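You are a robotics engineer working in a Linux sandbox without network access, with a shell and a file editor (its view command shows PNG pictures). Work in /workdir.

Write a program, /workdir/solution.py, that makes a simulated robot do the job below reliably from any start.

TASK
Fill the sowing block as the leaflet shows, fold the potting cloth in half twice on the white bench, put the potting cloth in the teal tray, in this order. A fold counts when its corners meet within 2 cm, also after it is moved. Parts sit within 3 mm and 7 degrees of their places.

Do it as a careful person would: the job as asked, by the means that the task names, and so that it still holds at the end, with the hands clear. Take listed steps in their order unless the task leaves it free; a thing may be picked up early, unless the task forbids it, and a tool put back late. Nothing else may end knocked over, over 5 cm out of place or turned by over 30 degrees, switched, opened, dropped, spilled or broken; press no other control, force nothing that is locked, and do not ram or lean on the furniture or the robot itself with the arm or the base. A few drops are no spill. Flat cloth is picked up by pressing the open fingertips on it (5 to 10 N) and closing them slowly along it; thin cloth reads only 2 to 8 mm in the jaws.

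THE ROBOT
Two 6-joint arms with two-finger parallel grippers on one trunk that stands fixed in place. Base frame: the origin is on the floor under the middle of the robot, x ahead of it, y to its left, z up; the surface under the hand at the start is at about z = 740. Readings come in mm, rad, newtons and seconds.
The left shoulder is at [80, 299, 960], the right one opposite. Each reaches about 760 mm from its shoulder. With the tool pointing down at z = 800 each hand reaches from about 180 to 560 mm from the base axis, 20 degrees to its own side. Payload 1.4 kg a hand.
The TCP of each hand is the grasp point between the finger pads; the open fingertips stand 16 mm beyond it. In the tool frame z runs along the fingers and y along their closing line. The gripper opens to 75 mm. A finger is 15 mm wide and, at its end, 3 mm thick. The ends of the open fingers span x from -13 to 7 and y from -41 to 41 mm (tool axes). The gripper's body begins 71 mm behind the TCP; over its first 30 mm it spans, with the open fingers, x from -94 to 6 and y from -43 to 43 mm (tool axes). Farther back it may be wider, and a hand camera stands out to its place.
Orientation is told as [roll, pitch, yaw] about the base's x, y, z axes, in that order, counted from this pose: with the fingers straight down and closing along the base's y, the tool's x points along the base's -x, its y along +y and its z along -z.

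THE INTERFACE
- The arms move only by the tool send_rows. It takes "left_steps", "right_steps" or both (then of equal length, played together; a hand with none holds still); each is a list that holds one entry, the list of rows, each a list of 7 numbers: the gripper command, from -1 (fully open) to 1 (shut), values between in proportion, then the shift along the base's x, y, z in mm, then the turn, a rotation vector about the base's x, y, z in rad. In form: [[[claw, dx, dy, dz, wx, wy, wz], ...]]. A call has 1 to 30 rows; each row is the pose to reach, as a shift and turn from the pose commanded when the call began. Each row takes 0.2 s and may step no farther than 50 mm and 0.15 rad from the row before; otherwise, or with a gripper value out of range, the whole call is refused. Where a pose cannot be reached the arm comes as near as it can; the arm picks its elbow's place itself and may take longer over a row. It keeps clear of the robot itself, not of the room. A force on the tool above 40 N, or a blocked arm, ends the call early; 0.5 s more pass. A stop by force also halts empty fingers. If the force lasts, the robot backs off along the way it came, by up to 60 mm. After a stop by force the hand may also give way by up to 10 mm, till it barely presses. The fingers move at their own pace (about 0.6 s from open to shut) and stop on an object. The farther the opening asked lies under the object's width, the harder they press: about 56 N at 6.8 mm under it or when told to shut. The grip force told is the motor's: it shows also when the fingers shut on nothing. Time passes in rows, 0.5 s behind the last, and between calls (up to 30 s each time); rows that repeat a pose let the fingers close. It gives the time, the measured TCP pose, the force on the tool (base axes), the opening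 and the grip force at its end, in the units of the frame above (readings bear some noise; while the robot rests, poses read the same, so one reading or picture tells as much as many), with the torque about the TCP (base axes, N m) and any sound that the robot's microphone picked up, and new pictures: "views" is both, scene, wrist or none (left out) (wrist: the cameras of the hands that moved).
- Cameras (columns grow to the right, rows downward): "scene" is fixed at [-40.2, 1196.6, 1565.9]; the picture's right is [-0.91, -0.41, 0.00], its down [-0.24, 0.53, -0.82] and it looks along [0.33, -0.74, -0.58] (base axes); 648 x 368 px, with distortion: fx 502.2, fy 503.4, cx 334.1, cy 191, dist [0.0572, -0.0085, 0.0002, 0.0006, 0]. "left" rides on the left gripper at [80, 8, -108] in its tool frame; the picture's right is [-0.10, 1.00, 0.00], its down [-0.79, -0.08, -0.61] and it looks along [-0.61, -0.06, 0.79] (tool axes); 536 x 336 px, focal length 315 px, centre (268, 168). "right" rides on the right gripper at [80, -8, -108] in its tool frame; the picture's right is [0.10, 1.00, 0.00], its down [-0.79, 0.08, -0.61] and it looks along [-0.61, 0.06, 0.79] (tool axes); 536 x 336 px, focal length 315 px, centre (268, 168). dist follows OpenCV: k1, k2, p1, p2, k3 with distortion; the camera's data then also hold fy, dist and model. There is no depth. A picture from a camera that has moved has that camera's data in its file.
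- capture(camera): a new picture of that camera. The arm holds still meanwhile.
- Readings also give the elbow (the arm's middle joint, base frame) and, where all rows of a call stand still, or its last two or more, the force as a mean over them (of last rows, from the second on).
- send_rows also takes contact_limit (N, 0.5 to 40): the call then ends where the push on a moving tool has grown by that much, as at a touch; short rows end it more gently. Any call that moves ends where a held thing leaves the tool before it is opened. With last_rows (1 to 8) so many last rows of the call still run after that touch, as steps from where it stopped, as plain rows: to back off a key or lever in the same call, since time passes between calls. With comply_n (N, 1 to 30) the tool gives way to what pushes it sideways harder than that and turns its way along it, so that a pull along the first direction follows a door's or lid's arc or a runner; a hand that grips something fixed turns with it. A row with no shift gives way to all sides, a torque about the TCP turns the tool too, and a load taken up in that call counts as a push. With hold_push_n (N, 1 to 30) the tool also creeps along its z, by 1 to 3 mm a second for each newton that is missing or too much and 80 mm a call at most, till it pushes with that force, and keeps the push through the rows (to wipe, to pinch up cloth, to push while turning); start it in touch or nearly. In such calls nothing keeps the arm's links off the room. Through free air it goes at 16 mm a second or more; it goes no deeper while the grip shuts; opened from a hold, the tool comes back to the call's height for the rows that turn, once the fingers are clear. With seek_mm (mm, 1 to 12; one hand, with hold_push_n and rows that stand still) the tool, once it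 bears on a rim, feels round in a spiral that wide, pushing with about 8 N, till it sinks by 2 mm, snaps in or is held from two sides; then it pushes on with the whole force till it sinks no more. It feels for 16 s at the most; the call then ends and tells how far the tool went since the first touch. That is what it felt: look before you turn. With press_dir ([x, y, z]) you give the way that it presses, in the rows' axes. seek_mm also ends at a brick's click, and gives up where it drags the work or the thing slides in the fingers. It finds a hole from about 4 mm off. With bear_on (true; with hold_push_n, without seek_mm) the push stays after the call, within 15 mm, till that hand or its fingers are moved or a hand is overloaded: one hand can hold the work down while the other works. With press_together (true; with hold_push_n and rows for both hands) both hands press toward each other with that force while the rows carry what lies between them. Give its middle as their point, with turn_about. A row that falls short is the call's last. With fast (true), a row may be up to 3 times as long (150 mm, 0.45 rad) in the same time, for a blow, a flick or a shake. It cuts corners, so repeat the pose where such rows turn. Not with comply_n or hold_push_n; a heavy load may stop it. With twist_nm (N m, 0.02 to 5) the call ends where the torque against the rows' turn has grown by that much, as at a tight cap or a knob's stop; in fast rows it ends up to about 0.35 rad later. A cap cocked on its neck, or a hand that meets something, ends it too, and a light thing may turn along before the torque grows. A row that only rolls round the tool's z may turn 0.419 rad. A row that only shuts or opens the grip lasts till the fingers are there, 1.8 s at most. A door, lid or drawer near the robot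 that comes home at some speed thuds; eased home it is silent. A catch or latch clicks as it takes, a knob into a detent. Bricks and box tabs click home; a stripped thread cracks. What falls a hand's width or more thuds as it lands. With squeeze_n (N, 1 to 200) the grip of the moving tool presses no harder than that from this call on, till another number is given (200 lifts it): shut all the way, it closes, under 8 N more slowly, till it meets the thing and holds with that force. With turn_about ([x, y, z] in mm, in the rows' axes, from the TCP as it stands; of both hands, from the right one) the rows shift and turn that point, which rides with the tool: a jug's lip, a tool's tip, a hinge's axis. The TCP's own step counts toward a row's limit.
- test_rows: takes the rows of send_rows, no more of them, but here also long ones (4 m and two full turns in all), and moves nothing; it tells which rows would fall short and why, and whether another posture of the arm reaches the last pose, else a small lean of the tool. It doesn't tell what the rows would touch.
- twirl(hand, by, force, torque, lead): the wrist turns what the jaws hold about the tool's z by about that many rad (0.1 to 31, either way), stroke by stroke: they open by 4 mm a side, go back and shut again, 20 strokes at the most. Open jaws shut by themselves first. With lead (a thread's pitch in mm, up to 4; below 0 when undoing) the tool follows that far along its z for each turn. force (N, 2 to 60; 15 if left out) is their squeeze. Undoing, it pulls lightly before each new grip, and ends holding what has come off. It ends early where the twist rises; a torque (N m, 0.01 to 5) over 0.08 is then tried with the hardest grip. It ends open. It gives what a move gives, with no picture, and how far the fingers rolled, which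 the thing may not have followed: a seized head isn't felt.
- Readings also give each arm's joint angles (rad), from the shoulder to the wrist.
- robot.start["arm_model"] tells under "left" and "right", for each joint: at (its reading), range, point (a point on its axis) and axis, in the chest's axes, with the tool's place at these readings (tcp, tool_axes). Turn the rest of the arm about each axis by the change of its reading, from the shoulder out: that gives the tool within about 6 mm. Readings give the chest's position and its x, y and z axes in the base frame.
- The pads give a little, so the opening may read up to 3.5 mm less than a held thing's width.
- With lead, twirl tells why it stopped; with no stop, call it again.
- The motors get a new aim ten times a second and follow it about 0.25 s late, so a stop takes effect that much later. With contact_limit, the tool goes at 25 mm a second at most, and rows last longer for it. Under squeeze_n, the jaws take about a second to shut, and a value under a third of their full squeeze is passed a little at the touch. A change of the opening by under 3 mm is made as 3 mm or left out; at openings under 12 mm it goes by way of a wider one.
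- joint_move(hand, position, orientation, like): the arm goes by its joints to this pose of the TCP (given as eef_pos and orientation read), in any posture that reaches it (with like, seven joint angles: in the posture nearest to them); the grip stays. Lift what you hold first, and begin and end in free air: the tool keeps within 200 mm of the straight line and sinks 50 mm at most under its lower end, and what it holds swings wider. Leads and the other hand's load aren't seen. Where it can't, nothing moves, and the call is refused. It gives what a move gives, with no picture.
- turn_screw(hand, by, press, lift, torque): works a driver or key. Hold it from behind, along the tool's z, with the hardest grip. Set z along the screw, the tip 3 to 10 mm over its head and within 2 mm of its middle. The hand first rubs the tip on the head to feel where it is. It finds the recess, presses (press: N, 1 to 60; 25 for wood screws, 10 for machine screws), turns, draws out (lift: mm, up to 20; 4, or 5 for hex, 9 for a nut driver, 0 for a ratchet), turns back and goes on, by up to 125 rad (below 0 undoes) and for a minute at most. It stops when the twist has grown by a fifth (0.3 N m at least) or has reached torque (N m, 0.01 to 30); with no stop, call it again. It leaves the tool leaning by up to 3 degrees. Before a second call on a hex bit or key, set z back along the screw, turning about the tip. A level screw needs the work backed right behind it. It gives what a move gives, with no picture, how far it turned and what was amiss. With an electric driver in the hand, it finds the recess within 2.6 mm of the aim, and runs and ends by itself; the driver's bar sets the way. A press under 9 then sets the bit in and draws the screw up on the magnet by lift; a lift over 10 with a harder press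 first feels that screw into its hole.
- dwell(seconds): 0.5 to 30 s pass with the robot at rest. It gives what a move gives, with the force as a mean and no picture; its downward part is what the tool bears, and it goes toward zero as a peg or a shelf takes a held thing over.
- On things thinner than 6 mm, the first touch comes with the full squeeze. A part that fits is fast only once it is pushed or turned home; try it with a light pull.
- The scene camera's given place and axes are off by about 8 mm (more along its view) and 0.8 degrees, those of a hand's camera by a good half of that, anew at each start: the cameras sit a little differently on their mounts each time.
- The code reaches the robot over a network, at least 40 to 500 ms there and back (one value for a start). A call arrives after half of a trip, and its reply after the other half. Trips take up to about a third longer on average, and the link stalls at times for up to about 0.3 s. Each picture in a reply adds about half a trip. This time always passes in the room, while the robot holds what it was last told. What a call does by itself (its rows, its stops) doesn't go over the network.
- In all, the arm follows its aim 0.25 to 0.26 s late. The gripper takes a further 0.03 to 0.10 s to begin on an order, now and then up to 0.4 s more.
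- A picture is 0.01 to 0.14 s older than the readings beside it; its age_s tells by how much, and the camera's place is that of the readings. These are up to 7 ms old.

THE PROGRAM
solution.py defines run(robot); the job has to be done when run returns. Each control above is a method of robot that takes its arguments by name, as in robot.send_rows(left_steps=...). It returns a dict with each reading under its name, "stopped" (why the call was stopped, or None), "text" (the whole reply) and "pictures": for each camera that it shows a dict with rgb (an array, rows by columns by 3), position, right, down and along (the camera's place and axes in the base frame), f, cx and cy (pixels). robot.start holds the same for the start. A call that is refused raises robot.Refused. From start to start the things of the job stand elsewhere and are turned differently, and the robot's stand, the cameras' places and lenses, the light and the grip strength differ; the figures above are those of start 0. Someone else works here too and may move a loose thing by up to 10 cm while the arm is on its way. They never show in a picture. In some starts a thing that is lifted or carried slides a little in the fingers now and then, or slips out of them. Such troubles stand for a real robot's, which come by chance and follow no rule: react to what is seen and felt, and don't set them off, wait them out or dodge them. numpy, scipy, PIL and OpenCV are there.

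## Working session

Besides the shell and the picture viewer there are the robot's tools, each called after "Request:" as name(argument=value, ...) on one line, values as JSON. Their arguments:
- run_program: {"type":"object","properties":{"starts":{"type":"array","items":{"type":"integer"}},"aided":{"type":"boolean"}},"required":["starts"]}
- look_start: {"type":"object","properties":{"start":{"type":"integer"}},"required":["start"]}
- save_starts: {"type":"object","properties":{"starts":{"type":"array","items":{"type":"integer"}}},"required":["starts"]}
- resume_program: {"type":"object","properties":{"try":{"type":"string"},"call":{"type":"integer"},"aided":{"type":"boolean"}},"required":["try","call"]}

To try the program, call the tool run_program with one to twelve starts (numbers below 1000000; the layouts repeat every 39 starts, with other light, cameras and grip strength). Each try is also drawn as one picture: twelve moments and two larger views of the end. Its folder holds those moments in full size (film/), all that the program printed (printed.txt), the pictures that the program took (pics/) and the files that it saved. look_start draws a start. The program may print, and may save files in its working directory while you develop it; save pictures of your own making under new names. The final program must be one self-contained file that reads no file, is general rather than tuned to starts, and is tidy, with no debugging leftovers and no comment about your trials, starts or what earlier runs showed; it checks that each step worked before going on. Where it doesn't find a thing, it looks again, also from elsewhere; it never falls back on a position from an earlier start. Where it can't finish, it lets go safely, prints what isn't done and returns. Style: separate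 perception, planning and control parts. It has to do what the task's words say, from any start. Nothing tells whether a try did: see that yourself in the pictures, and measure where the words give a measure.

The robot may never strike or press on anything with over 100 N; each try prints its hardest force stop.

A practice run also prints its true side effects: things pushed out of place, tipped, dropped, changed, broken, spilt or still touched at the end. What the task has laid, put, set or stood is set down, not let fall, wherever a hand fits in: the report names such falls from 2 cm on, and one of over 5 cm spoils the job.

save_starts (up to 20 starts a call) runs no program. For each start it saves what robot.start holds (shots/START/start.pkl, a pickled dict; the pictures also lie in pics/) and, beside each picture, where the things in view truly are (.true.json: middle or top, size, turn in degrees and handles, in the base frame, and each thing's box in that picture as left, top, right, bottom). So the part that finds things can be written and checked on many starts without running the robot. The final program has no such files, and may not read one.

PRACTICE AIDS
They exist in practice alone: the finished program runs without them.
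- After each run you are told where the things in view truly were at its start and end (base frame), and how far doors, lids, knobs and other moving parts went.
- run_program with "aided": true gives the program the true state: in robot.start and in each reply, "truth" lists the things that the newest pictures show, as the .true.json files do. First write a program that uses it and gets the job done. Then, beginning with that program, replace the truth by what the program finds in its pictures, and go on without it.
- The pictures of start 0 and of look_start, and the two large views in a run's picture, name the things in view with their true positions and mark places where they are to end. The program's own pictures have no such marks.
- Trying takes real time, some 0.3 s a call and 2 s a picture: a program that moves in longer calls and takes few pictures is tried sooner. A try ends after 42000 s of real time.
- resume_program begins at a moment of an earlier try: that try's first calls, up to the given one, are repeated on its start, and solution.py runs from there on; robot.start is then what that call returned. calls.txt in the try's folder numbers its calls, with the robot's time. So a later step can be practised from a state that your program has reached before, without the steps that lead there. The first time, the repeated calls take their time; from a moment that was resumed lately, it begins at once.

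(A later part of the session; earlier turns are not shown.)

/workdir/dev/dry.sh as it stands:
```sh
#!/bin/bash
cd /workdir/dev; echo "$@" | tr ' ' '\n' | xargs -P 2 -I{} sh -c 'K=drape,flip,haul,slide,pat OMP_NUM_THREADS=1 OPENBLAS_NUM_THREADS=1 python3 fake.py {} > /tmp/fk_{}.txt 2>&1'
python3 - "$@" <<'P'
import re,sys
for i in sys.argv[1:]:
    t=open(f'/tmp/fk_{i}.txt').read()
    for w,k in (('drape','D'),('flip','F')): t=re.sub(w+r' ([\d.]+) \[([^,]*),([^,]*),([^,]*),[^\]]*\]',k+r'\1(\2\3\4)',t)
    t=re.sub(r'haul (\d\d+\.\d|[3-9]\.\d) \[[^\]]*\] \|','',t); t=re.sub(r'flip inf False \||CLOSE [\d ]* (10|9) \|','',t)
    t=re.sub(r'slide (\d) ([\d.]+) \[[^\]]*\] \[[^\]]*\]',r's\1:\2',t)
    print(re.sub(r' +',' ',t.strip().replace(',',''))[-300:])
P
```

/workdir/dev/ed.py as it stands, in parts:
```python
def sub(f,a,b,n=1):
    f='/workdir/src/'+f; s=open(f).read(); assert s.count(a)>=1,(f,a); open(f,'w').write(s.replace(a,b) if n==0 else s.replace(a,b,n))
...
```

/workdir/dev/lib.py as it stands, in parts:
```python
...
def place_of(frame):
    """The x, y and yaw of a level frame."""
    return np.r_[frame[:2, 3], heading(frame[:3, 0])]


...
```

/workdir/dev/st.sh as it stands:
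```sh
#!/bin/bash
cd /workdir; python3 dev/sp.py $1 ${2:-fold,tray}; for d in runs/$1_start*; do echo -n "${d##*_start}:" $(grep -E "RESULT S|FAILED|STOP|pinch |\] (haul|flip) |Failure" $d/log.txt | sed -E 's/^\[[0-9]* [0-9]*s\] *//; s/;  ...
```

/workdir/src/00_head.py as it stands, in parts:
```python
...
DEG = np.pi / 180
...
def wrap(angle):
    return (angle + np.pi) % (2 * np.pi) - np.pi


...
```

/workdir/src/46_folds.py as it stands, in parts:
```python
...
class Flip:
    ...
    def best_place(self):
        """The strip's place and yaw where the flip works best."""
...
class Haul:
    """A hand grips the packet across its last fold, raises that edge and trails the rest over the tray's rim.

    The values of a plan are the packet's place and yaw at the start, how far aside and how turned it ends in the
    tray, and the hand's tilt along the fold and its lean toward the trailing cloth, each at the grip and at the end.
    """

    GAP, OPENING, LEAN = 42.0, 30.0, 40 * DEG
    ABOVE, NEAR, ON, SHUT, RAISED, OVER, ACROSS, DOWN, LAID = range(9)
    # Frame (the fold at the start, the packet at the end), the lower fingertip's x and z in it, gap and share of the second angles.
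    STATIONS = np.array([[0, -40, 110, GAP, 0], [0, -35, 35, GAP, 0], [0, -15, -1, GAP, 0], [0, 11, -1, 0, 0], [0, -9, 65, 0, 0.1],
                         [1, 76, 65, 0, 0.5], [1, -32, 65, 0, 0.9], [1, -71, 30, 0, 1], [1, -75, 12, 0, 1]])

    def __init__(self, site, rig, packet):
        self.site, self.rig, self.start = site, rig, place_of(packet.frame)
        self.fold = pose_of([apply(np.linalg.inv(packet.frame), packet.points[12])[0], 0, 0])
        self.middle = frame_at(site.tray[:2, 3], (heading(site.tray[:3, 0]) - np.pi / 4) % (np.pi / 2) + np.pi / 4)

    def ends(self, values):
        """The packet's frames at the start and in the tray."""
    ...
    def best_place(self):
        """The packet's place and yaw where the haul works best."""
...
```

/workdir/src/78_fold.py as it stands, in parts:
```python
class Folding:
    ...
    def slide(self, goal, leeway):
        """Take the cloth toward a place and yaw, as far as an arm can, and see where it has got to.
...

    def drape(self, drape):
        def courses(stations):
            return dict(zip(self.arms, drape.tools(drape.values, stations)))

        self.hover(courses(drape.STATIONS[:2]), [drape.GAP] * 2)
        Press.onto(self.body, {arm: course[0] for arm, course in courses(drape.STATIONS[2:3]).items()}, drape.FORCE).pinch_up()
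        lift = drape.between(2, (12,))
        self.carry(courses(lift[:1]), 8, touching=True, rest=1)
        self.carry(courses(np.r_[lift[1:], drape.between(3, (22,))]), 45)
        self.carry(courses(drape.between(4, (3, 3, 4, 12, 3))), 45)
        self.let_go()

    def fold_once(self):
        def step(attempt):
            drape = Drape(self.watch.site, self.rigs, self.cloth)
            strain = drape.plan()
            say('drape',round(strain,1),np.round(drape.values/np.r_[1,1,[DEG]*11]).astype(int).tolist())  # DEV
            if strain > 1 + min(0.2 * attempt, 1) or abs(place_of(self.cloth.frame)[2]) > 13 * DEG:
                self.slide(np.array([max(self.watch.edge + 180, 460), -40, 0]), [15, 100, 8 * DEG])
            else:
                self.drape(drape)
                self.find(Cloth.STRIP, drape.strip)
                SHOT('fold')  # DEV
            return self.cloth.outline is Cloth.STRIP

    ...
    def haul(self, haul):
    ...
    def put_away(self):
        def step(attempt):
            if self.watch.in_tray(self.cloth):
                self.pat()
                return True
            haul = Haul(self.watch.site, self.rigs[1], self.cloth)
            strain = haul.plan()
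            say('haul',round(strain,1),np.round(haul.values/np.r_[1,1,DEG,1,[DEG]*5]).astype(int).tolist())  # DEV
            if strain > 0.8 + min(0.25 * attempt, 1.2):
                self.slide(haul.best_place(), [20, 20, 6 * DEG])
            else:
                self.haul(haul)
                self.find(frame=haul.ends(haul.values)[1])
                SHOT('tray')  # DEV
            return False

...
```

```bash
cd /workdir/dev; python3 - <<'E'
from ed import *
f='46_folds.py'
sub(f,'42.0, 30.0, 40 * DEG','42.0, 22.0, 40 * DEG')
sub(f,'[1, -32, 65, 0, 0.9], [1, -71, 30, 0, 1], [1, -75, 12, 0, 1]','[1, -30, 65, 0, 0.9], [1, -68, 30, 0, 1], [1, -72, 12, 0, 1]')
f='78_fold.py'
sub(f,'''    def drape(self, drape):''','''    def worth_sliding(self, strain, goal, leeway):
        """Whether the cloth should go to a better place, rather than be worked on with this strain."""
        off = goal - place_of(self.cloth.frame)
        return strain > 2 or (np.abs([*off[:2], wrap(off[2])]) > leeway).any()

    def drape(self, drape):''')
sub(f,'''            if strain > 1 + min(0.2 * attempt, 1) or abs(place_of(self.cloth.frame)[2]) > 13 * DEG:
                self.slide(np.array([max(self.watch.edge + 180, 460), -40, 0]), [15, 100, 8 * DEG])
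''','''            if strain > 1 + min(0.2 * attempt, 1) or abs(place_of(self.cloth.frame)[2]) > 13 * DEG:
                self.slide(np.array([max(self.watch.edge + 180, 460), -40, 0]), [15, 100, 8 * DEG])
''')
sub(f,'''            if strain > 0.8 + min(0.25 * attempt, 1.2):
                self.slide(haul.best_place(), [20, 20, 6 * DEG])
''','''            goal, leeway = Haul(self.watch.site, self.rigs[1], self.cloth).best_place(), [20, 20, 6 * DEG]
            if strain > 1 + min(0.25 * attempt, 1) and self.worth_sliding(strain, goal, leeway):
                self.slide(goal, leeway)
''')
E
./build.sh; rm -rf ../__pycache__; ./dry.sh 3 8 16 19 23 35; ./build.sh y1.py
```

```text
3 [ 581. -505. -109.] D0.5(309 -45 1) |s1:0.1 |F0.3(330 18 -1) |s1:0.1 |haul 1.0 [654 -254 73 2 0 21 28 39 18] |199
8 [ 494. -320. -90.] D0.1(308 3 -1) |s1:0.6 |F0.3(279 99 0) |s1:0.1 |haul 0.8 [491 -59 91 0 0 6 6 39 20] |186
16 [ 497. -458. -101.] D0.2(308 -73 1) |s1:0.4 |F0.3(250 -97 6) |s1:0.6 |haul 0.7 [525 -192 79 1 2 16 16 40 19] |192
19 [ 565. -404. -120.] D0.3(319 -25 1) |s1:1.3 |F0.3(360 27 -3) |s1:1.1 |haul 0.7 [700 -144 59 1 2 10 9 40 20] |194
23 [ 640. -447. -96.] D8.1(319 -54 1) |s1:0.0 |D0.1(319 -28 1) |s1:1.3 |F0.4(360 30 -4) |s1:0.1 |haul 0.7 [671 -190 81 2 -3 28 37 39 20] |217
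35 [ 642. -395. -97.] D0.2(318 -37 0) |s1:1.2 |F0.4(359 30 -4) |s1:0.5 |haul 1.0 [676 -128 78 2 -1 24 33 40 19] |199
```

Request:
run_program(starts=[0,1,3,5,8,9,15,17,18,19,20,21], aided=true)

```text
start 0: the program ran to its end; ended at 1118 s after 666 calls; force stops 0; side effects: none; picture: runs/068_start0/film.png
truly, at the start (base frame, mm): sowing block middle [530.0, 283.0, 754.0], turned -99.0 degrees; red seed tube middle [191.0, 462.0, 769.0], turned -167.0 degrees; yellow seed tube middle [397.0, 317.0, 769.0], turned -154.0 degrees; blue seed tube middle [355.0, 449.0, 769.0], turned -170.0 degrees; green seed tube middle [283.0, 448.0, 769.0], turned 57.0 degrees; purple seed tube middle [215.0, 168.0, 769.0], turned -139.0 degrees; soil tamper middle [362.0, 390.0, 775.0], turned -76.0 degrees; dust blower middle [307.0, 318.0, 782.0], turned -17.0 degrees; leaf brush middle [243.0, 263.0, 781.0], turned 118.0 degrees; dropper bottle middle [183.0, 348.0, 780.0], turned -24.0 degrees; seedling dibber middle [330.0, 560.0, 784.0], turned -169.0 degrees; potting cloth middle [420.0, -24.0, 741.0], its own corners [[226.0, 123.0, 742.0], [262.0, -198.0, 741.0], [603.0, -166.0, 741.0], [563.0, 148.0, 756.0]], 100% lying open; white bench top [498.0, 0.0, 740.0], turned -90.0 degrees
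truly, at the end (base frame, mm): sowing block middle [530.0, 283.0, 754.0], turned -99.0 degrees; red seed tube middle [576.0, 380.0, 779.0], turned -96.0 degrees; yellow seed tube middle [568.0, 330.0, 779.0], turned -104.0 degrees; blue seed tube middle [561.0, 278.0, 779.0], turned 130.0 degrees; green seed tube middle [552.0, 229.0, 779.0], turned -5.0 degrees; soil tamper middle [516.0, 389.0, 785.0], turned -72.0 degrees; dust blower middle [509.0, 339.0, 792.0], turned -6.0 degrees; leaf brush middle [502.0, 287.0, 791.0], turned -101.0 degrees; potting cloth middle [457.0, -383.0, 749.0], its own corners [[343.0, -374.0, 757.0], [353.0, -374.0, 745.0], [349.0, -374.0, 747.0], [348.0, -367.0, 756.0]], 27% lying open; white bench top [498.0, 0.0, 740.0], turned -90.0 degrees; teal tray top [461.0, -373.0, 744.0], turned -58.0 degrees; teal tray middle [461.0, -373.0, 752.0], turned -58.0 degrees
Done: the block is filled, and the cloth lies in the tray, folded twice.

start 1: the program ran to its end; ended at 993 s after 606 calls; force stops 0; side effects: none; picture: runs/068_start1/film.png
truly, at the start (base frame, mm): sowing block middle [525.0, 223.0, 754.0], turned -90.0 degrees; red seed tube middle [415.0, 220.0, 769.0], turned -65.0 degrees; yellow seed tube middle [254.0, 227.0, 769.0], turned -5.0 degrees; blue seed tube middle [231.0, 294.0, 769.0], turned 167.0 degrees; green seed tube middle [429.0, 382.0, 769.0], turned -169.0 degrees; purple seed tube middle [333.0, 245.0, 769.0], turned -13.0 degrees; soil tamper middle [321.0, 419.0, 775.0], turned 12.0 degrees; dust blower middle [385.0, 315.0, 782.0], turned -13.0 degrees; leaf brush middle [545.0, 436.0, 781.0], turned 126.0 degrees; dropper bottle middle [351.0, 147.0, 780.0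], turned 141.0 degrees; seedling dibber middle [301.0, 297.0, 784.0], turned -159.0 degrees; potting cloth middle [402.0, -83.0, 741.0], its own corners [[241.0, 99.0, 742.0], [214.0, -223.0, 741.0], [556.0, -257.0, 741.0], [582.0, 65.0, 741.0]], 100% lying open; white bench top [548.0, -50.0, 740.0], turned -90.0 degrees; teal tray top [492.0, -460.0, 744.0], turned -71.0 degrees
truly, at the end (base frame, mm): sowing block middle [525.0, 223.0, 754.0], turned -90.0 degrees; red seed tube middle [556.0, 324.0, 779.0], turned 10.0 degrees; yellow seed tube middle [556.0, 274.0, 779.0], turned 122.0 degrees; blue seed tube middle [556.0, 222.0, 779.0], turned -120.0 degrees; green seed tube middle [556.0, 171.0, 779.0], turned 104.0 degrees; purple seed tube middle [556.0, 120.0, 779.0], turned -11.0 degrees; soil tamper middle [496.0, 324.0, 785.0], turned 21.0 degrees; dust blower middle [496.0, 274.0, 792.0], turned -19.0 degrees; leaf brush middle [496.0, 223.0, 791.0], turned 39.0 degrees; dropper bottle middle [496.0, 172.0, 790.0], turned 82.0 degrees; seedling dibber middle [495.0, 121.0, 794.0], turned -146.0 degrees; potting cloth middle [490.0, -462.0, 749.0], its own corners [[385.0, -421.0, 759.0], [394.0, -418.0, 745.0], [391.0, -414.0, 747.0], [395.0, -414.0, 760.0]], 27% lying open; white bench top [548.0, -50.0, 740.0], turned -90.0 degrees; teal tray top [492.0, -460.0, 744.0], turned -71.0 degrees; teal tray middle [492.0, -460.0, 752.0], turned -71.0 degrees
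Done: the block is filled, and the cloth lies in the tray, folded twice.

start 3: the program ran to its end; ended at 1120 s after 638 calls; force stops 0; side effects: none; picture: runs/068_start3/film.png
truly, at the start (base frame, mm): sowing block middle [620.0, 237.0, 754.0], turned -78.0 degrees; red seed tube middle [362.0, 106.0, 769.0], turned 5.0 degrees; yellow seed tube middle [404.0, 225.0, 769.0], turned 6.0 degrees; blue seed tube middle [446.0, 348.0, 769.0], turned -156.0 degrees; green seed tube middle [444.0, 278.0, 769.0], turned -95.0 degrees; purple seed tube middle [445.0, 454.0, 769.0], turned -73.0 degrees; soil tamper middle [346.0, 217.0, 775.0], turned -75.0 degrees; dust blower middle [454.0, 172.0, 782.0], turned -94.0 degrees; leaf brush middle [466.0, 86.0, 781.0], turned 8.0 degrees; dropper bottle middle [316.0, 311.0, 780.0], turned -7.0 degrees; seedling dibber middle [342.0, 430.0, 784.0], turned 23.0 degrees; potting cloth middle [522.0, -131.0, 741.0], its own corners [[336.0, 26.0, 742.0], [357.0, -297.0, 741.0], [699.0, -281.0, 741.0], [679.0, 42.0, 741.0]], 100% lying open; white bench top [598.0, -100.0, 740.0], turned -90.0 degrees; teal tray top [581.0, -505.0, 744.0], turned -109.0 degrees
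truly, at the end (base frame, mm): sowing block middle [620.0, 237.0, 754.0], turned -78.0 degrees; green seed tube middle [661.0, 193.0, 779.0], turned -92.0 degrees; purple seed tube middle [671.0, 143.0, 779.0], turned -119.0 degrees; leaf brush middle [591.0, 231.0, 791.0], turned -22.0 degrees; dropper bottle middle [601.0, 181.0, 790.0], turned -102.0 degrees; seedling dibber middle [612.0, 131.0, 794.0], turned -19.0 degrees; potting cloth middle [581.0, -508.0, 749.0], its own corners [[534.0, -406.0, 758.0], [537.0, -412.0, 745.0], [538.0, -407.0, 747.0], [543.0, -405.0, 757.0]], 27% lying open; white bench top [598.0, -100.0, 740.0], turned -90.0 degrees; teal tray top [581.0, -505.0, 744.0], turned -109.0 degrees; black point tile middle [301.0, 806.0, 766.0], turned -90.0 degrees; teal tray middle [581.0, -505.0, 752.0], turned -109.0 degrees; green pound tile middle [301.0, 867.0, 766.0], turned -96.0 degrees
Done: the block is filled, and the cloth lies in the tray, folded twice.

start 5: the program ran to its end; ended at 1146 s after 641 calls; force stops 0; side effects: none; picture: runs/068_start5/film.png
truly, at the start (base frame, mm): sowing block middle [552.0, 247.0, 754.0], turned -92.0 degrees; red seed tube middle [434.0, 128.0, 769.0], turned 61.0 degrees; yellow seed tube middle [655.0, 185.0, 769.0], turned 112.0 degrees; blue seed tube middle [374.0, 401.0, 769.0], turned 175.0 degrees; green seed tube middle [414.0, 239.0, 769.0], turned 2.0 degrees; purple seed tube middle [431.0, 354.0, 769.0], turned 33.0 degrees; soil tamper middle [368.0, 122.0, 775.0], turned 123.0 degrees; dust blower middle [323.0, 227.0, 782.0], turned -148.0 degrees; leaf brush middle [313.0, 382.0, 781.0], turned 122.0 degrees; dropper bottle middle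 [304.0, 125.0, 780.0], turned -137.0 degrees; seedling dibber middle [524.0, 418.0, 784.0], turned -65.0 degrees; potting cloth middle [533.0, -92.0, 741.0], its own corners [[353.0, 71.0, 742.0], [362.0, -252.0, 741.0], [705.0, -248.0, 741.0], [695.0, 75.0, 741.0]], 100% lying open; white bench top [598.0, -50.0, 740.0], turned -90.0 degrees; teal tray top [561.0, -403.0, 744.0], turned -100.0 degrees
truly, at the end (base frame, mm): sowing block middle [552.0, 247.0, 754.0], turned -92.0 degrees; red seed tube middle [587.0, 348.0, 779.0], turned 131.0 degrees; yellow seed tube middle [585.0, 297.0, 779.0], turned -177.0 degrees; blue seed tube middle [583.0, 245.0, 779.0], turned 152.0 degrees; green seed tube middle [581.0, 195.0, 779.0], turned 10.0 degrees; purple seed tube middle [579.0, 143.0, 779.0], turned 8.0 degrees; soil tamper middle [527.0, 350.0, 785.0], turned -173.0 degrees; dust blower middle [525.0, 299.0, 792.0], turned -133.0 degrees; leaf brush middle [523.0, 248.0, 791.0], turned 17.0 degrees; dropper bottle middle [521.0, 197.0, 790.0], turned 166.0 degrees; potting cloth middle [554.0, -408.0, 749.0], its own corners [[469.0, -340.0, 757.0], [491.0, -320.0, 745.0], [490.0, -316.0, 747.0], [495.0, -314.0, 757.0]], 28% lying open; teal tray top [561.0, -403.0, 744.0], turned -100.0 degrees; teal tray middle [561.0, -403.0, 752.0], turned -100.0 degrees; black point tile middle [301.0, 856.0, 766.0], turned -90.0 degrees
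Done: the block is filled, and the cloth lies in the tray, folded twice.

start 8: the program ran to its end; ended at 1235 s after 711 calls; force stops 0; side effects: none; picture: runs/068_start8/film.png
truly, at the start (base frame, mm): sowing block middle [572.0, 481.0, 754.0], turned 84.0 degrees; red seed tube middle [485.0, 300.0, 769.0], turned 88.0 degrees; yellow seed tube middle [426.0, 532.0, 769.0], turned 159.0 degrees; blue seed tube middle [401.0, 412.0, 769.0], turned -118.0 degrees; green seed tube middle [307.0, 241.0, 769.0], turned -166.0 degrees; purple seed tube middle [451.0, 342.0, 769.0], turned 86.0 degrees; soil tamper middle [380.0, 591.0, 775.0], turned 0.0 degrees; dust blower middle [526.0, 246.0, 782.0], turned -178.0 degrees; leaf brush middle [453.0, 252.0, 781.0], turned 46.0 degrees; dropper bottle middle [335.0, 298.0, 780.0], turned 165.0 degrees; seedling dibber middle [417.0, 473.0, 784.0], turned 37.0 degrees; potting cloth middle [498.0, -3.0, 741.0], its own corners [[322.0, 165.0, 742.0], [323.0, -159.0, 741.0], [666.0, -164.0, 741.0], [665.0, 160.0, 741.0]], 100% lying open; white bench top [598.0, 50.0, 740.0], turned -90.0 degrees
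truly, at the end (base frame, mm): sowing block middle [572.0, 481.0, 754.0], turned 84.0 degrees; yellow seed tube middle [538.0, 434.0, 779.0], turned -167.0 degrees; blue seed tube middle [542.0, 484.0, 779.0], turned -95.0 degrees; green seed tube middle [548.0, 535.0, 779.0], turned -57.0 degrees; purple seed tube middle [553.0, 586.0, 779.0], turned 111.0 degrees; dust blower middle [597.0, 426.0, 792.0], turned -158.0 degrees; leaf brush middle [601.0, 477.0, 791.0], turned 124.0 degrees; dropper bottle middle [607.0, 529.0, 790.0], turned -112.0 degrees; seedling dibber middle [611.0, 579.0, 794.0], turned 38.0 degrees; potting cloth middle [536.0, -363.0, 749.0], its own corners [[442.0, -299.0, 757.0], [446.0, -306.0, 745.0], [444.0, -303.0, 747.0], [452.0, -294.0, 756.0]], 27% lying open; white bench top [598.0, 50.0, 740.0], turned -90.0 degrees; teal tray top [540.0, -359.0, 744.0], turned -84.0 degrees; teal tray middle [540.0, -359.0, 752.0], turned -84.0 degrees
Done: the block is filled, and the cloth lies in the tray, folded twice.

start 9: the program ran to its end; ended at 1139 s after 680 calls; force stops 0; side effects: none; picture: runs/068_start9/film.png
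truly, at the start (base frame, mm): sowing block middle [547.0, 344.0, 754.0], turned -95.0 degrees; red seed tube middle [270.0, 399.0, 769.0], turned 59.0 degrees; yellow seed tube middle [400.0, 237.0, 769.0], turned -167.0 degrees; blue seed tube middle [370.0, 554.0, 769.0], turned 72.0 degrees; green seed tube middle [442.0, 418.0, 769.0], turned 109.0 degrees; purple seed tube middle [268.0, 345.0, 769.0], turned 173.0 degrees; soil tamper middle [294.0, 558.0, 775.0], turned 22.0 degrees; dust blower middle [334.0, 437.0, 782.0], turned -42.0 degrees; leaf brush middle [276.0, 454.0, 781.0], turned 166.0 degrees; dropper bottle middle [314.0, 255.0, 780.0], turned -116.0 degrees; seedling dibber middle [226.0, 280.0, 784.0], turned 82.0 degrees; potting cloth middle [415.0, 16.0, 741.0], its own corners [[238.0, 183.0, 742.0], [241.0, -141.0, 741.0], [584.0, -144.0, 741.0], [581.0, 180.0, 741.0]], 100% lying open; white bench top [498.0, 50.0, 740.0], turned -90.0 degrees; teal tray top [490.0, -358.0, 744.0], turned -101.0 degrees
truly, at the end (base frame, mm): sowing block middle [547.0, 344.0, 754.0], turned -95.0 degrees; red seed tube middle [585.0, 444.0, 779.0], turned 7.0 degrees; green seed tube middle [573.0, 291.0, 779.0], turned 91.0 degrees; purple seed tube middle [569.0, 241.0, 779.0], turned 104.0 degrees; seedling dibber middle [508.0, 246.0, 794.0], turned 151.0 degrees; potting cloth middle [477.0, -362.0, 749.0], its own corners [[395.0, -284.0, 759.0], [400.0, -290.0, 745.0], [397.0, -286.0, 747.0], [402.0, -283.0, 757.0]], 26% lying open; white bench top [498.0, 50.0, 740.0], turned -90.0 degrees; teal tray top [490.0, -358.0, 744.0], turned -101.0 degrees; teal tray middle [490.0, -358.0, 752.0], turned -101.0 degrees
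Done: the block is filled, and the cloth lies in the tray, folded twice.

start 15: the program ran to its end; ended at 1149 s after 660 calls; force stops 0; side effects: none; picture: runs/068_start15/film.png
truly, at the start (base frame, mm): sowing block middle [513.0, 250.0, 754.0], turned -90.0 degrees; red seed tube middle [448.0, 517.0, 769.0], turned -33.0 degrees; yellow seed tube middle [391.0, 391.0, 769.0], turned -57.0 degrees; blue seed tube middle [617.0, 228.0, 769.0], turned -140.0 degrees; green seed tube middle [418.0, 140.0, 769.0], turned -138.0 degrees; purple seed tube middle [312.0, 221.0, 769.0], turned 81.0 degrees; soil tamper middle [410.0, 314.0, 775.0], turned 74.0 degrees; dust blower middle [255.0, 264.0, 782.0], turned 180.0 degrees; leaf brush middle [313.0, 337.0, 781.0], turned 169.0 degrees; dropper bottle middle [365.0, 124.0, 780.0], turned -154.0 degrees; seedling dibber middle [234.0, 210.0, 784.0], turned 19.0 degrees; potting cloth middle [479.0, -70.0, 741.0], its own corners [[302.0, 97.0, 742.0], [305.0, -227.0, 741.0], [648.0, -230.0, 741.0], [645.0, 94.0, 741.0]], 100% lying open; white bench top [548.0, -50.0, 740.0], turned -90.0 degrees
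truly, at the end (base frame, mm): sowing block middle [513.0, 250.0, 754.0], turned -90.0 degrees; green seed tube middle [544.0, 198.0, 779.0], turned 174.0 degrees; purple seed tube middle [544.0, 148.0, 779.0], turned 82.0 degrees; seedling dibber middle [482.0, 148.0, 794.0], turned 87.0 degrees; potting cloth middle [485.0, -419.0, 749.0], its own corners [[457.0, -311.0, 759.0], [450.0, -317.0, 745.0], [451.0, -312.0, 747.0], [464.0, -315.0, 758.0]], 28% lying open; white bench top [548.0, -50.0, 740.0], turned -90.0 degrees; teal tray top [489.0, -421.0, 744.0], turned -123.0 degrees; teal tray middle [489.0, -421.0, 752.0], turned -123.0 degrees
Done: the block is filled, and the cloth lies in the tray, folded twice.

start 17: the program ran to its end; ended at 1214 s after 669 calls; force stops 0; side effects: none; picture: runs/068_start17/film.png
truly, at the start (base frame, mm): sowing block middle [620.0, 345.0, 754.0], turned -100.0 degrees; red seed tube middle [294.0, 320.0, 769.0], turned 41.0 degrees; yellow seed tube middle [381.0, 230.0, 769.0], turned -63.0 degrees; blue seed tube middle [484.0, 370.0, 769.0], turned -92.0 degrees; green seed tube middle [477.0, 245.0, 769.0], turned -123.0 degrees; purple seed tube middle [367.0, 401.0, 769.0], turned -76.0 degrees; soil tamper middle [497.0, 452.0, 775.0], turned 3.0 degrees; dust blower middle [426.0, 569.0, 782.0], turned 173.0 degrees; leaf brush middle [421.0, 389.0, 781.0], turned 39.0 degrees; dropper bottle middle [421.0, 513.0, 780.0], turned 159.0 degrees; seedling dibber middle [293.0, 245.0, 784.0], turned 176.0 degrees; potting cloth middle [510.0, 3.0, 741.0], its own corners [[342.0, 178.0, 742.0], [328.0, -145.0, 741.0], [670.0, -165.0, 741.0], [684.0, 158.0, 741.0]], 100%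 lying open; white bench top [598.0, 50.0, 740.0], turned -90.0 degrees; teal tray top [577.0, -361.0, 744.0], turned -120.0 degrees
truly, at the end (base frame, mm): sowing block middle [620.0, 345.0, 754.0], turned -100.0 degrees; red seed tube middle [669.0, 440.0, 779.0], turned 80.0 degrees; yellow seed tube middle [659.0, 389.0, 779.0], turned -61.0 degrees; blue seed tube middle [651.0, 340.0, 779.0], turned -87.0 degrees; green seed tube middle [642.0, 289.0, 779.0], turned -126.0 degrees; purple seed tube middle [632.0, 239.0, 779.0], turned -69.0 degrees; soil tamper middle [609.0, 450.0, 785.0], turned 19.0 degrees; dust blower middle [600.0, 400.0, 792.0], turned 127.0 degrees; leaf brush middle [590.0, 350.0, 791.0], turned 91.0 degrees; dropper bottle middle [583.0, 301.0, 790.0], turned 179.0 degrees; seedling dibber middle [573.0, 251.0, 794.0], turned -146.0 degrees; potting cloth middle [573.0, -354.0, 749.0], its own corners [[531.0, -250.0, 756.0], [536.0, -255.0, 745.0], [535.0, -250.0, 747.0], [539.0, -251.0, 757.0]], 27% lying open; white bench top [598.0, 50.0, 740.0], turned -90.0 degrees; teal tray top [577.0, -361.0, 744.0], turned -120.0 degrees; teal tray middle [577.0, -361.0, 752.0], turned -120.0 degrees
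Done: the block is filled, and the cloth lies in the tray, folded twice.

start 18: the program ran to its end; ended at 1242 s after 731 calls; force stops 0; side effects: none; picture: runs/068_start18/film.png
truly, at the start (base frame, mm): sowing block middle [513.0, 250.0, 754.0], turned -90.0 degrees; red seed tube middle [353.0, 147.0, 769.0], turned -18.0 degrees; yellow seed tube middle [602.0, 287.0, 769.0], turned -15.0 degrees; blue seed tube middle [416.0, 215.0, 769.0], turned 100.0 degrees; green seed tube middle [319.0, 269.0, 769.0], turned -84.0 degrees; purple seed tube middle [530.0, 444.0, 769.0], turned 99.0 degrees; soil tamper middle [295.0, 418.0, 775.0], turned 34.0 degrees; dust blower middle [258.0, 311.0, 782.0], turned -8.0 degrees; leaf brush middle [334.0, 345.0, 781.0], turned 71.0 degrees; dropper bottle middle [402.0, 302.0, 780.0], turned 41.0 degrees; seedling dibber middle [299.0, 122.0, 784.0], turned -12.0 degrees; potting cloth middle [418.0, -92.0, 741.0], its own corners [[237.0, 71.0, 742.0], [248.0, -253.0, 741.0], [590.0, -248.0, 741.0], [580.0, 76.0, 741.0]], 100% lying open; white bench top [548.0, -50.0, 740.0], turned -90.0 degrees; sowing leaflet middle [744.0, 192.0, 873.0], turned -92.0 degrees
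truly, at the end (base frame, mm): sowing block middle [513.0, 250.0, 754.0], turned -90.0 degrees; red seed tube middle [544.0, 352.0, 779.0], turned 67.0 degrees; yellow seed tube middle [544.0, 300.0, 779.0], turned 37.0 degrees; blue seed tube middle [544.0, 250.0, 779.0], turned 107.0 degrees; green seed tube middle [544.0, 198.0, 779.0], turned -139.0 degrees; purple seed tube middle [543.0, 148.0, 779.0], turned 64.0 degrees; soil tamper middle [484.0, 352.0, 785.0], turned 34.0 degrees; dust blower middle [484.0, 300.0, 792.0], turned 49.0 degrees; potting cloth middle [420.0, -446.0, 749.0], its own corners [[351.0, -360.0, 759.0], [347.0, -369.0, 745.0], [346.0, -364.0, 747.0], [357.0, -352.0, 750.0]], 26% lying open; white bench top [548.0, -50.0, 740.0], turned -90.0 degrees; teal tray top [428.0, -447.0, 744.0], turned -105.0 degrees; teal tray middle [428.0, -447.0, 752.0], turned -105.0 degrees
Done: the block is filled, and the cloth lies in the tray, folded twice.

start 19: the program ran to its end; ended at 1015 s after 623 calls; force stops 0; side effects: none; picture: runs/068_start19/film.png
truly, at the start (base frame, mm): sowing block middle [643.0, 310.0, 754.0], turned -115.0 degrees; red seed tube middle [376.0, 455.0, 769.0], turned -39.0 degrees; yellow seed tube middle [581.0, 500.0, 769.0], turned -144.0 degrees; blue seed tube middle [403.0, 367.0, 769.0], turned 50.0 degrees; green seed tube middle [350.0, 283.0, 769.0], turned -101.0 degrees; purple seed tube middle [396.0, 198.0, 769.0], turned -60.0 degrees; soil tamper middle [493.0, 510.0, 775.0], turned 77.0 degrees; dust blower middle [498.0, 388.0, 782.0], turned -178.0 degrees; leaf brush middle [422.0, 255.0, 781.0], turned 124.0 degrees; dropper bottle middle [488.0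, 255.0, 780.0], turned -4.0 degrees; seedling dibber middle [472.0, 313.0, 784.0], turned 42.0 degrees; potting cloth middle [523.0, -50.0, 741.0], its own corners [[351.0, 122.0, 742.0], [344.0, -201.0, 741.0], [687.0, -215.0, 741.0], [694.0, 109.0, 741.0]], 100% lying open; white bench top [648.0, 0.0, 740.0], turned -90.0 degrees; teal tray top [565.0, -404.0, 744.0], turned -120.0 degrees
truly, at the end (base frame, mm): sowing block middle [643.0, 310.0, 754.0], turned -115.0 degrees; red seed tube middle [714.0, 389.0, 779.0], turned -98.0 degrees; yellow seed tube middle [692.0, 343.0, 779.0], turned 169.0 degrees; blue seed tube middle [671.0, 297.0, 779.0], turned 38.0 degrees; green seed tube middle [649.0, 250.0, 779.0], turned -112.0 degrees; purple seed tube middle [627.0, 204.0, 779.0], turned -52.0 degrees; soil tamper middle [659.0, 416.0, 785.0], turned 83.0 degrees; dust blower middle [638.0, 368.0, 792.0], turned -164.0 degrees; leaf brush middle [615.0, 322.0, 791.0], turned -176.0 degrees; dropper bottle middle [595.0, 276.0, 790.0], turned 39.0 degrees; seedling dibber middle [572.0, 230.0, 794.0], turned 31.0 degrees; potting cloth middle [555.0, -408.0, 750.0], its own corners [[495.0, -313.0, 757.0], [501.0, -318.0, 745.0], [499.0, -314.0, 747.0], [502.0, -310.0, 757.0]], 26% lying open; white bench top [648.0, 0.0, 740.0], turned -90.0 degrees; teal tray top [565.0, -404.0, 744.0], turned -120.0 degrees; teal tray middle [565.0, -404.0, 752.0], turned -120.0 degrees
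Done: the block is filled, and the cloth lies in the tray, folded twice.

start 20: the program ran to its end; ended at 1019 s after 652 calls; force stops 0; side effects: none; picture: runs/068_start20/film.png
truly, at the start (base frame, mm): sowing block middle [619.0, 312.0, 754.0], turned -78.0 degrees; red seed tube middle [405.0, 271.0, 769.0], turned 20.0 degrees; yellow seed tube middle [355.0, 178.0, 769.0], turned -127.0 degrees; blue seed tube middle [467.0, 542.0, 769.0], turned 150.0 degrees; green seed tube middle [284.0, 150.0, 769.0], turned -169.0 degrees; purple seed tube middle [311.0, 413.0, 769.0], turned 33.0 degrees; soil tamper middle [463.0, 188.0, 775.0], turned 32.0 degrees; dust blower middle [315.0, 355.0, 782.0], turned 109.0 degrees; leaf brush middle [493.0, 387.0, 781.0], turned 30.0 degrees; dropper bottle middle [475.0, 254.0, 780.0], turned -88.0 degrees; seedling dibber middle [342.0, 236.0, 784.0], turned -52.0 degrees; potting cloth middle [497.0, -42.0, 741.0], its own corners [[312.0, 116.0, 742.0], [331.0, -207.0, 741.0], [673.0, -193.0, 741.0], [654.0, 130.0, 741.0]], 100% lying open; white bench top [598.0, 0.0, 740.0], turned -90.0 degrees; teal tray top [443.0, -328.0, 744.0], turned -88.0 degrees; teal tray middle [443.0, -328.0, 752.0], turned -88.0 degrees
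truly, at the end (base frame, mm): sowing block middle [619.0, 312.0, 754.0], turned -78.0 degrees; potting cloth middle [509.0, -76.0, 742.0], its own corners [[339.0, 6.0, 741.0], [659.0, -2.0, 741.0], [677.0, -1.0, 741.0], [357.0, 8.0, 742.0]], 54% lying open; white bench top [598.0, 0.0, 740.0], turned -90.0 degrees; teal tray top [443.0, -328.0, 744.0], turned -88.0 degrees; teal tray middle [443.0, -328.0, 752.0], turned -88.0 degrees
Stopped: the cloth does not get folded a second time. Not done: fold it in half again; put the cloth in the teal tray.

start 21: the program ran to its end; ended at 985 s after 612 calls; force stops 0; side effects: none; picture: runs/068_start21/film.png
truly, at the start (base frame, mm): sowing block middle [612.0, 335.0, 754.0], turned -94.0 degrees; red seed tube middle [494.0, 226.0, 769.0], turned -112.0 degrees; yellow seed tube middle [308.0, 340.0, 769.0], turned -166.0 degrees; blue seed tube middle [475.0, 394.0, 769.0], turned 92.0 degrees; green seed tube middle [363.0, 478.0, 769.0], turned 91.0 degrees; purple seed tube middle [433.0, 273.0, 769.0], turned -38.0 degrees; soil tamper middle [433.0, 333.0, 775.0], turned 121.0 degrees; dust blower middle [317.0, 173.0, 782.0], turned 145.0 degrees; leaf brush middle [392.0, 387.0, 781.0], turned -93.0 degrees; dropper bottle middle [430.0, 156.0, 780.0], turned 169.0 degrees; seedling dibber middle [490.0, 284.0, 784.0], turned -67.0 degrees; potting cloth middle [454.0, -42.0, 741.0], its own corners [[289.0, 137.0, 742.0], [269.0, -186.0, 741.0], [611.0, -213.0, 741.0], [631.0, 110.0, 741.0]], 100% lying open; white bench top [598.0, 0.0, 740.0], turned -90.0 degrees
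truly, at the end (base frame, mm): sowing block middle [612.0, 335.0, 754.0], turned -94.0 degrees; red seed tube middle [649.0, 435.0, 779.0], turned -119.0 degrees; yellow seed tube middle [646.0, 383.0, 779.0], turned 134.0 degrees; blue seed tube middle [643.0, 333.0, 779.0], turned 82.0 degrees; green seed tube middle [639.0, 281.0, 779.0], turned 49.0 degrees; purple seed tube middle [636.0, 230.0, 779.0], turned -51.0 degrees; soil tamper middle [590.0, 440.0, 785.0], turned 161.0 degrees; dust blower middle [586.0, 388.0, 792.0], turned -179.0 degrees; leaf brush middle [582.0, 337.0, 791.0], turned -43.0 degrees; dropper bottle middle [579.0, 287.0, 790.0], turned -111.0 degrees; seedling dibber middle [574.0, 235.0, 794.0], turned -71.0 degrees; potting cloth middle [459.0, -366.0, 749.0], its own corners [[404.0, -266.0, 758.0], [412.0, -271.0, 745.0], [409.0, -266.0, 747.0], [417.0, -262.0, 749.0]], 27% lying open; white bench top [598.0, 0.0, 740.0], turned -90.0 degrees; teal tray top [470.0, -365.0, 744.0], turned -122.0 degrees; teal tray middle [470.0, -365.0, 752.0], turned -122.0 degrees
Done: the block is filled, and the cloth lies in the tray, folded twice.
```

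```bash
cd /workdir; dev/st.sh 068 fold,tray,patted | cut -c1-3000; grep -c "TROUBLE" runs/068_start*/log.txt | tr '\n' ' '; grep "TROUBLE\|SLID\|SETBACK" runs/068_start*/log.txt | sed 's/runs\/068_start//; s/\/log.txt//' | cut -c1-150
```

```text
0    g3.7/3.4 | fold 18/7 3,2,15 5,-3,13 -1,-4,-2 | G2.9 | tray 18/10 1,5,14 3,-4,13 -2,-3,-2 | patted 16/10 -6,0,10 -1,7,9 4,0,-2
1    g8.2/3.8 | fold 18/8 -6,4,14 -3,-3,14 -3,-2,-2 | G3.1 | tray 20/12 -6,7,16 -3,-4,15 -4,-2,-2 | patted 17/12 -6,-7,12 4,0,13 3,-4,-2
3    g3.8/3.2 | fold 14/8 -1,0,10 4,-6,10 -4,-2,-2 | G3.5 | tray 16/10 -2,4,13 4,-5,11 -5,-1,-2 | patted 15/9 -4,1,11 5,2,10 -1,-5,-2
5    g5.2/4.6 | fold 14/8 -3,0,10 2,-6,10 -3,-2,-2 | G2.9 | tray 37/37 -28,15,10 3,-4,10 -4,-2,-2 | patted 37/37 -21,-24,10 5,2,10 1,-4,-2
8    g4.4/10.3 | fold 17/13 6,-3,10 8,-9,9 -3,-2,-2 | G3.0 | tray 18/13 3,2,12 8,-9,10 -3,-2,-2 | patted 17/13 -2,4,10 8,9,9 2,-3,-2
9    g4.0/3.8 | fold 16/9 2,0,12 4,-6,11 -5,-3,-2 | G2.9 | tray 16/8 2,2,12 3,-5,10 -4,-3,-2 | patted 16/8 -2,2,12 5,3,10 3,-4,-2
15   g3.1/7.3 | fold 18/14 2,-6,12 2,-14,10 -6,-2,-2 | G3.1 | tray 19/14 3,-5,13 3,-13,11 -5,-2,-2 | patted 19/14 6,1,12 13,-3,11 -1,-5,-2
17   g4.1/4.3 | fold 12/7 -5,0,9 0,-5,10 -2,-5,-2 | G1.4 | tray 14/7 -1,3,10 1,-4,10 -4,-3,-2 | patted 13/8 -4,0,9 4,-1,10 1,-5,-2
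18   g3.0/3.5 | fold 26/25 9,-13,18 20,-11,4 -4,-2,-2 | G2.8 | tray 21/19 -2,-5,18 14,-9,5 -4,-2,-2 | patted 20/20 5,4,12 11,12,3 1,-5,-2
19   g4.2/3.0 | fold 14/7 0,1,10 3,-3,10 -4,-2,-2 | G3.0 | tray 15/8 0,4,11 5,-2,10 -3,-3,-2 | patted 14/8 -4,1,10 3,4,10 2,-4,-2
20   
21   g3.4/3.4 | fold 14/11 3,-2,10 7,-7,3 -4,-4,-2 | G4.1 | tray 16/14 -2,5,11 7,-6,2 -3,-5,-2 | patted 16/14 -5,0,11 8,4,2 3,-5,-2
0: p[2.2 2.5] S7 S8 S7 flip0.3 p[6.6 6.1] p[4.4 6.1] haul0.7 ; 1: p[2.6 2.5] S6 S6 flip0.2 p[7.4 4.1] p[7.6 4.1] p[8.2 4.1] haul0.5 ; 15: p[2.4 2.4] S9 S10 flip0.9 p[9.8 8.8] p[7.7 7.3] p[8.0 8.0] haul0.8 ; 17: p[2.6 2.6] S7 S7 flip0.3 p[4.3 4.6] haul0.7 ; 18: p[2.5 2.5] S7 S11 S10 flip0.3 p[8.5 6.2] p[3.2 6.2] haul1.9 haul1.7 haul1.1 lostr ; 19: p[2.5 2.5] S6 S7 flip0.2 p[4.4 8.7] p[4.4 7.8] p[4.4 8.4] haul1.1 ; 20: p[2.8 2.5] S21 S19 S19 S18 S18 S18 S19 S18 S18 S18 FAILED Traceback (most recent call last): raise Failure(complaint) <run_path>.Failure: the cloth does not get folded a second time ; 21: p[2.4 2.4] S7 S7 flip0.2 p[3.7 3.4] haul0.8 ; 3: p[2.6 2.6] S7 S7 flip0.4 p[4.2 3.5] haul1.0 ; 5: p[2.2 2.5] S8 S7 S7 flip0.3 p[5.8 5.5] haul0.8 ; 8: p[2.5 2.5] S7 S7 flip0.2 p[6.2 11.0] p[6.0 10.8] p[6.0 10.8] haul0.9 ; 9: lostl p[2.2 2.5] S7 S7 S7 flip0.4 p[6.6 4.0] p[6.5 4.0] p[4.2 4.0] haul0.8 ; 
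runs/068_start0/log.txt:1 runs/068_start1/log.txt:0 runs/068_start15/log.txt:0 runs/068_start17/log.txt:1 runs/068_start18/log.txt:0 runs/068_start19/log.txt:0 runs/068_start20/log.txt:0 runs/068_start21/log.txt:0 runs/068_start3/log.txt:0 runs/068_start5/log.txt:0 runs/068_start8/log.txt:2 runs/068_start9/log.txt:1 0:[140 230s] TROUBLE the red seed tube is not where it was
17:[199 366s] TROUBLE the purple seed tube does not go into its hole
17:[398 677s]   slid? [-0.53 -0.53  4.56 -0.22  4.64  0.14] 0.75 SLID
8:[108 203s] TROUBLE the yellow seed tube is not where it was
8:[436 717s]   slid? [-0.32 -0.71  8.92 -0.18  5.    0.12] 0.76 SLID
8:[442 729s] TROUBLE the leaf brush does not go into its hole
9:[280 433s] TROUBLE the seedling dibber slipped out of the fingers
```

```bash
cd /workdir; grep -v "settle" runs/068_start20/log.txt | sed -n '/SHOT start/,$p' | cut -c1-180 | head -50
```

```text
[431 619s] SHOT start 431 312,116,2 331,-207,1 673,-193,1 654,130,1 top 3 g 0.0 0.0
[431 619s] RESULT O start 0 at 491 -39 3 | -170,165 -170,-158 172,-165 173,158
[431 619s] OFFS O 1 2 0 0 -1 | 0 0 1 1 1 | 0 1 0 1 0 | 0 1 -2 1 1
[431 619s] drape 0.1 [309, -6, 2, 13, 12, 14, 12, 3, 0, 8, 5, 20, 20]
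[439 639s]   unmoved 0 34
[448 654s]   pinch [2.8, 2.5]
[464 690s]   search potting cloth (array([379.04,  -9.18,   2.95]), np.float64(0.95), np.float64(4.0))
[465 690s] SHOT fold 464 438,174,1 467,-148,1 468,-167,1 442,153,2 top 18 g 24.6 0.0
[465 690s] RESULT S fold 21 at 379 -9 3 | 68,180 81,-143 81,-162 71,159
[465 690s] OFFS S -1 1 11 0 -12 | - 14 8 4 0 | 0 0 -1 -2 7 | 2 1 0 2 3
[465 690s] flip inf False
[465 690s] slide 1 0.3 [512. -84.  87.] [ 418.   19.   86.   -4. -116.   66.   -0.  -23.]
[469 702s]   unmoved 0 13
[487 733s]   search potting cloth (array([433.15,  54.75,  60.06]), np.float64(1.0), np.float64(3.3))
[487 733s] SHOT slid 487 320,203,1 598,54,1 615,46,1 336,197,2 top 18 g 24.6 0.0
[487 733s] RESULT S slid 19 at 433 55 60 | 72,172 82,-143 83,-162 75,155
[487 733s] OFFS S 0 0 9 1 -7 | -12 10 6 4 -1 | -1 1 1 -3 3 | 2 2 0 0 1
[487 733s] flip inf False
[487 733s] slide 1 0.1 [512. -84.  87.] [512. -84.  87. -36.  -1.   5.   6.   7.]
[491 742s]   unmoved 0 17
[507 769s]   search potting cloth (array([507.02, -73.06,  86.95]), np.float64(1.0), np.float64(3.4))
[507 769s] SHOT slid 507 338,8,1 656,-1,1 675,0,1 356,10,2 top 18 g 24.6 0.0
[507 769s] RESULT S slid 19 at 507 -73 87 | 72,173 80,-145 82,-164 75,155
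[507 769s] OFFS S -1 1 10 2 -7 | -9 10 5 2 -2 | -1 1 1 -3 5 | 3 1 -1 -1 1
[507 769s] flip 7.0 [359, 12, -3, -40, 0, 0, 33, 3, -25, 30, 10, -19, 34, 0, 0, 22, -4, -9, 19, -7, -17, 24]
[507 769s] slide 1 0.0 [512. -84.  87.] [511. -83.  87. -17.  -6. -15.   8.   8.]
[511 780s]   unmoved 0 14
[526 802s]   search potting cloth (array([508.01, -73.94,  86.97]), np.float64(1.0), np.float64(3.4))
[526 802s] SHOT slid 526 338,7,1 658,-2,1 676,-1,1 356,10,2 top 18 g 24.6 0.0
[526 802s] RESULT S slid 18 at 508 -74 87 | 72,174 80,-146 82,-164 76,156
[526 802s] OFFS S -1 1 10 2 -7 | -8 10 5 2 -2 | -1 1 2 -2 6 | 3 1 -1 -1 1
[526 802s] flip 7.0 [359, 11, -3, -40, 0, 0, 33, 3, -25, 31, 9, -19, 34, 0, 0, 21, -4, -9, 19, -7, -17, 24]
[526 802s] slide 1 0.0 [512. -84.  87.] [511. -83.  87. -18.  -5. -15.   8.   8.]
[530 814s]   unmoved 0 14
[548 839s]   search potting cloth (array([508.04, -74.25,  87.01]), np.float64(1.0), np.float64(3.4))
[548 839s] SHOT slid 548 338,7,1 658,-2,1 676,-1,1 356,9,2 top 18 g 24.6 0.0
[548 839s] RESULT S slid 18 at 508 -74 87 | 72,174 80,-146 82,-164 75,156
[548 839s] OFFS S 0 1 10 2 -6 | -8 10 5 3 -2 | -1 1 2 -2 6 | 2 1 -1 -1 2
[548 839s] flip 7.0 [359, 11, -3, -40, 0, 0, 32, 2, -25, 30, 10, -19, 34, 1, 0, 22, -4, -8, 19, -7, -17, 24]
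[548 839s] slide 1 0.0 [512. -84.  87.] [511. -82.  87. -12.  -4. -15.   9.   9.]
[552 850s]   unmoved 0 14
[568 874s]   search potting cloth (array([507.7 , -73.99,  86.96]), np.float64(1.0), np.float64(3.4))
[568 874s] SHOT slid 568 338,7,1 658,-2,1 676,-1,1 356,9,2 top 18 g 24.6 0.0
[568 874s] RESULT S slid 18 at 508 -74 87 | 72,174 80,-146 82,-164 75,156
[568 874s] OFFS S -1 1 10 2 -7 | -10 10 5 2 -2 | -1 1 1 -3 5 | 2 1 -1 -1 1
[568 874s] flip 7.0 [360, 11, -3, -61, 0, 0, 32, 3, -5, 33, 0, -17, 32, 1, 0, 21, 4, 3, 20, -3, -19, 22]
[568 874s] slide 1 0.0 [512. -84.  87.] [511. -83.  87. -16.  -5. -15.   8.   8.]
[572 885s]   unmoved 0 15
[588 909s]   search potting cloth (array([508.45, -74.3 ,  87.15]), np.float64(1.0), np.float64(3.4))
[588 909s] SHOT slid 588 339,6,1 658,-2,1 677,-1,1 357,9,2 top 18 g 24.6 0.0
```

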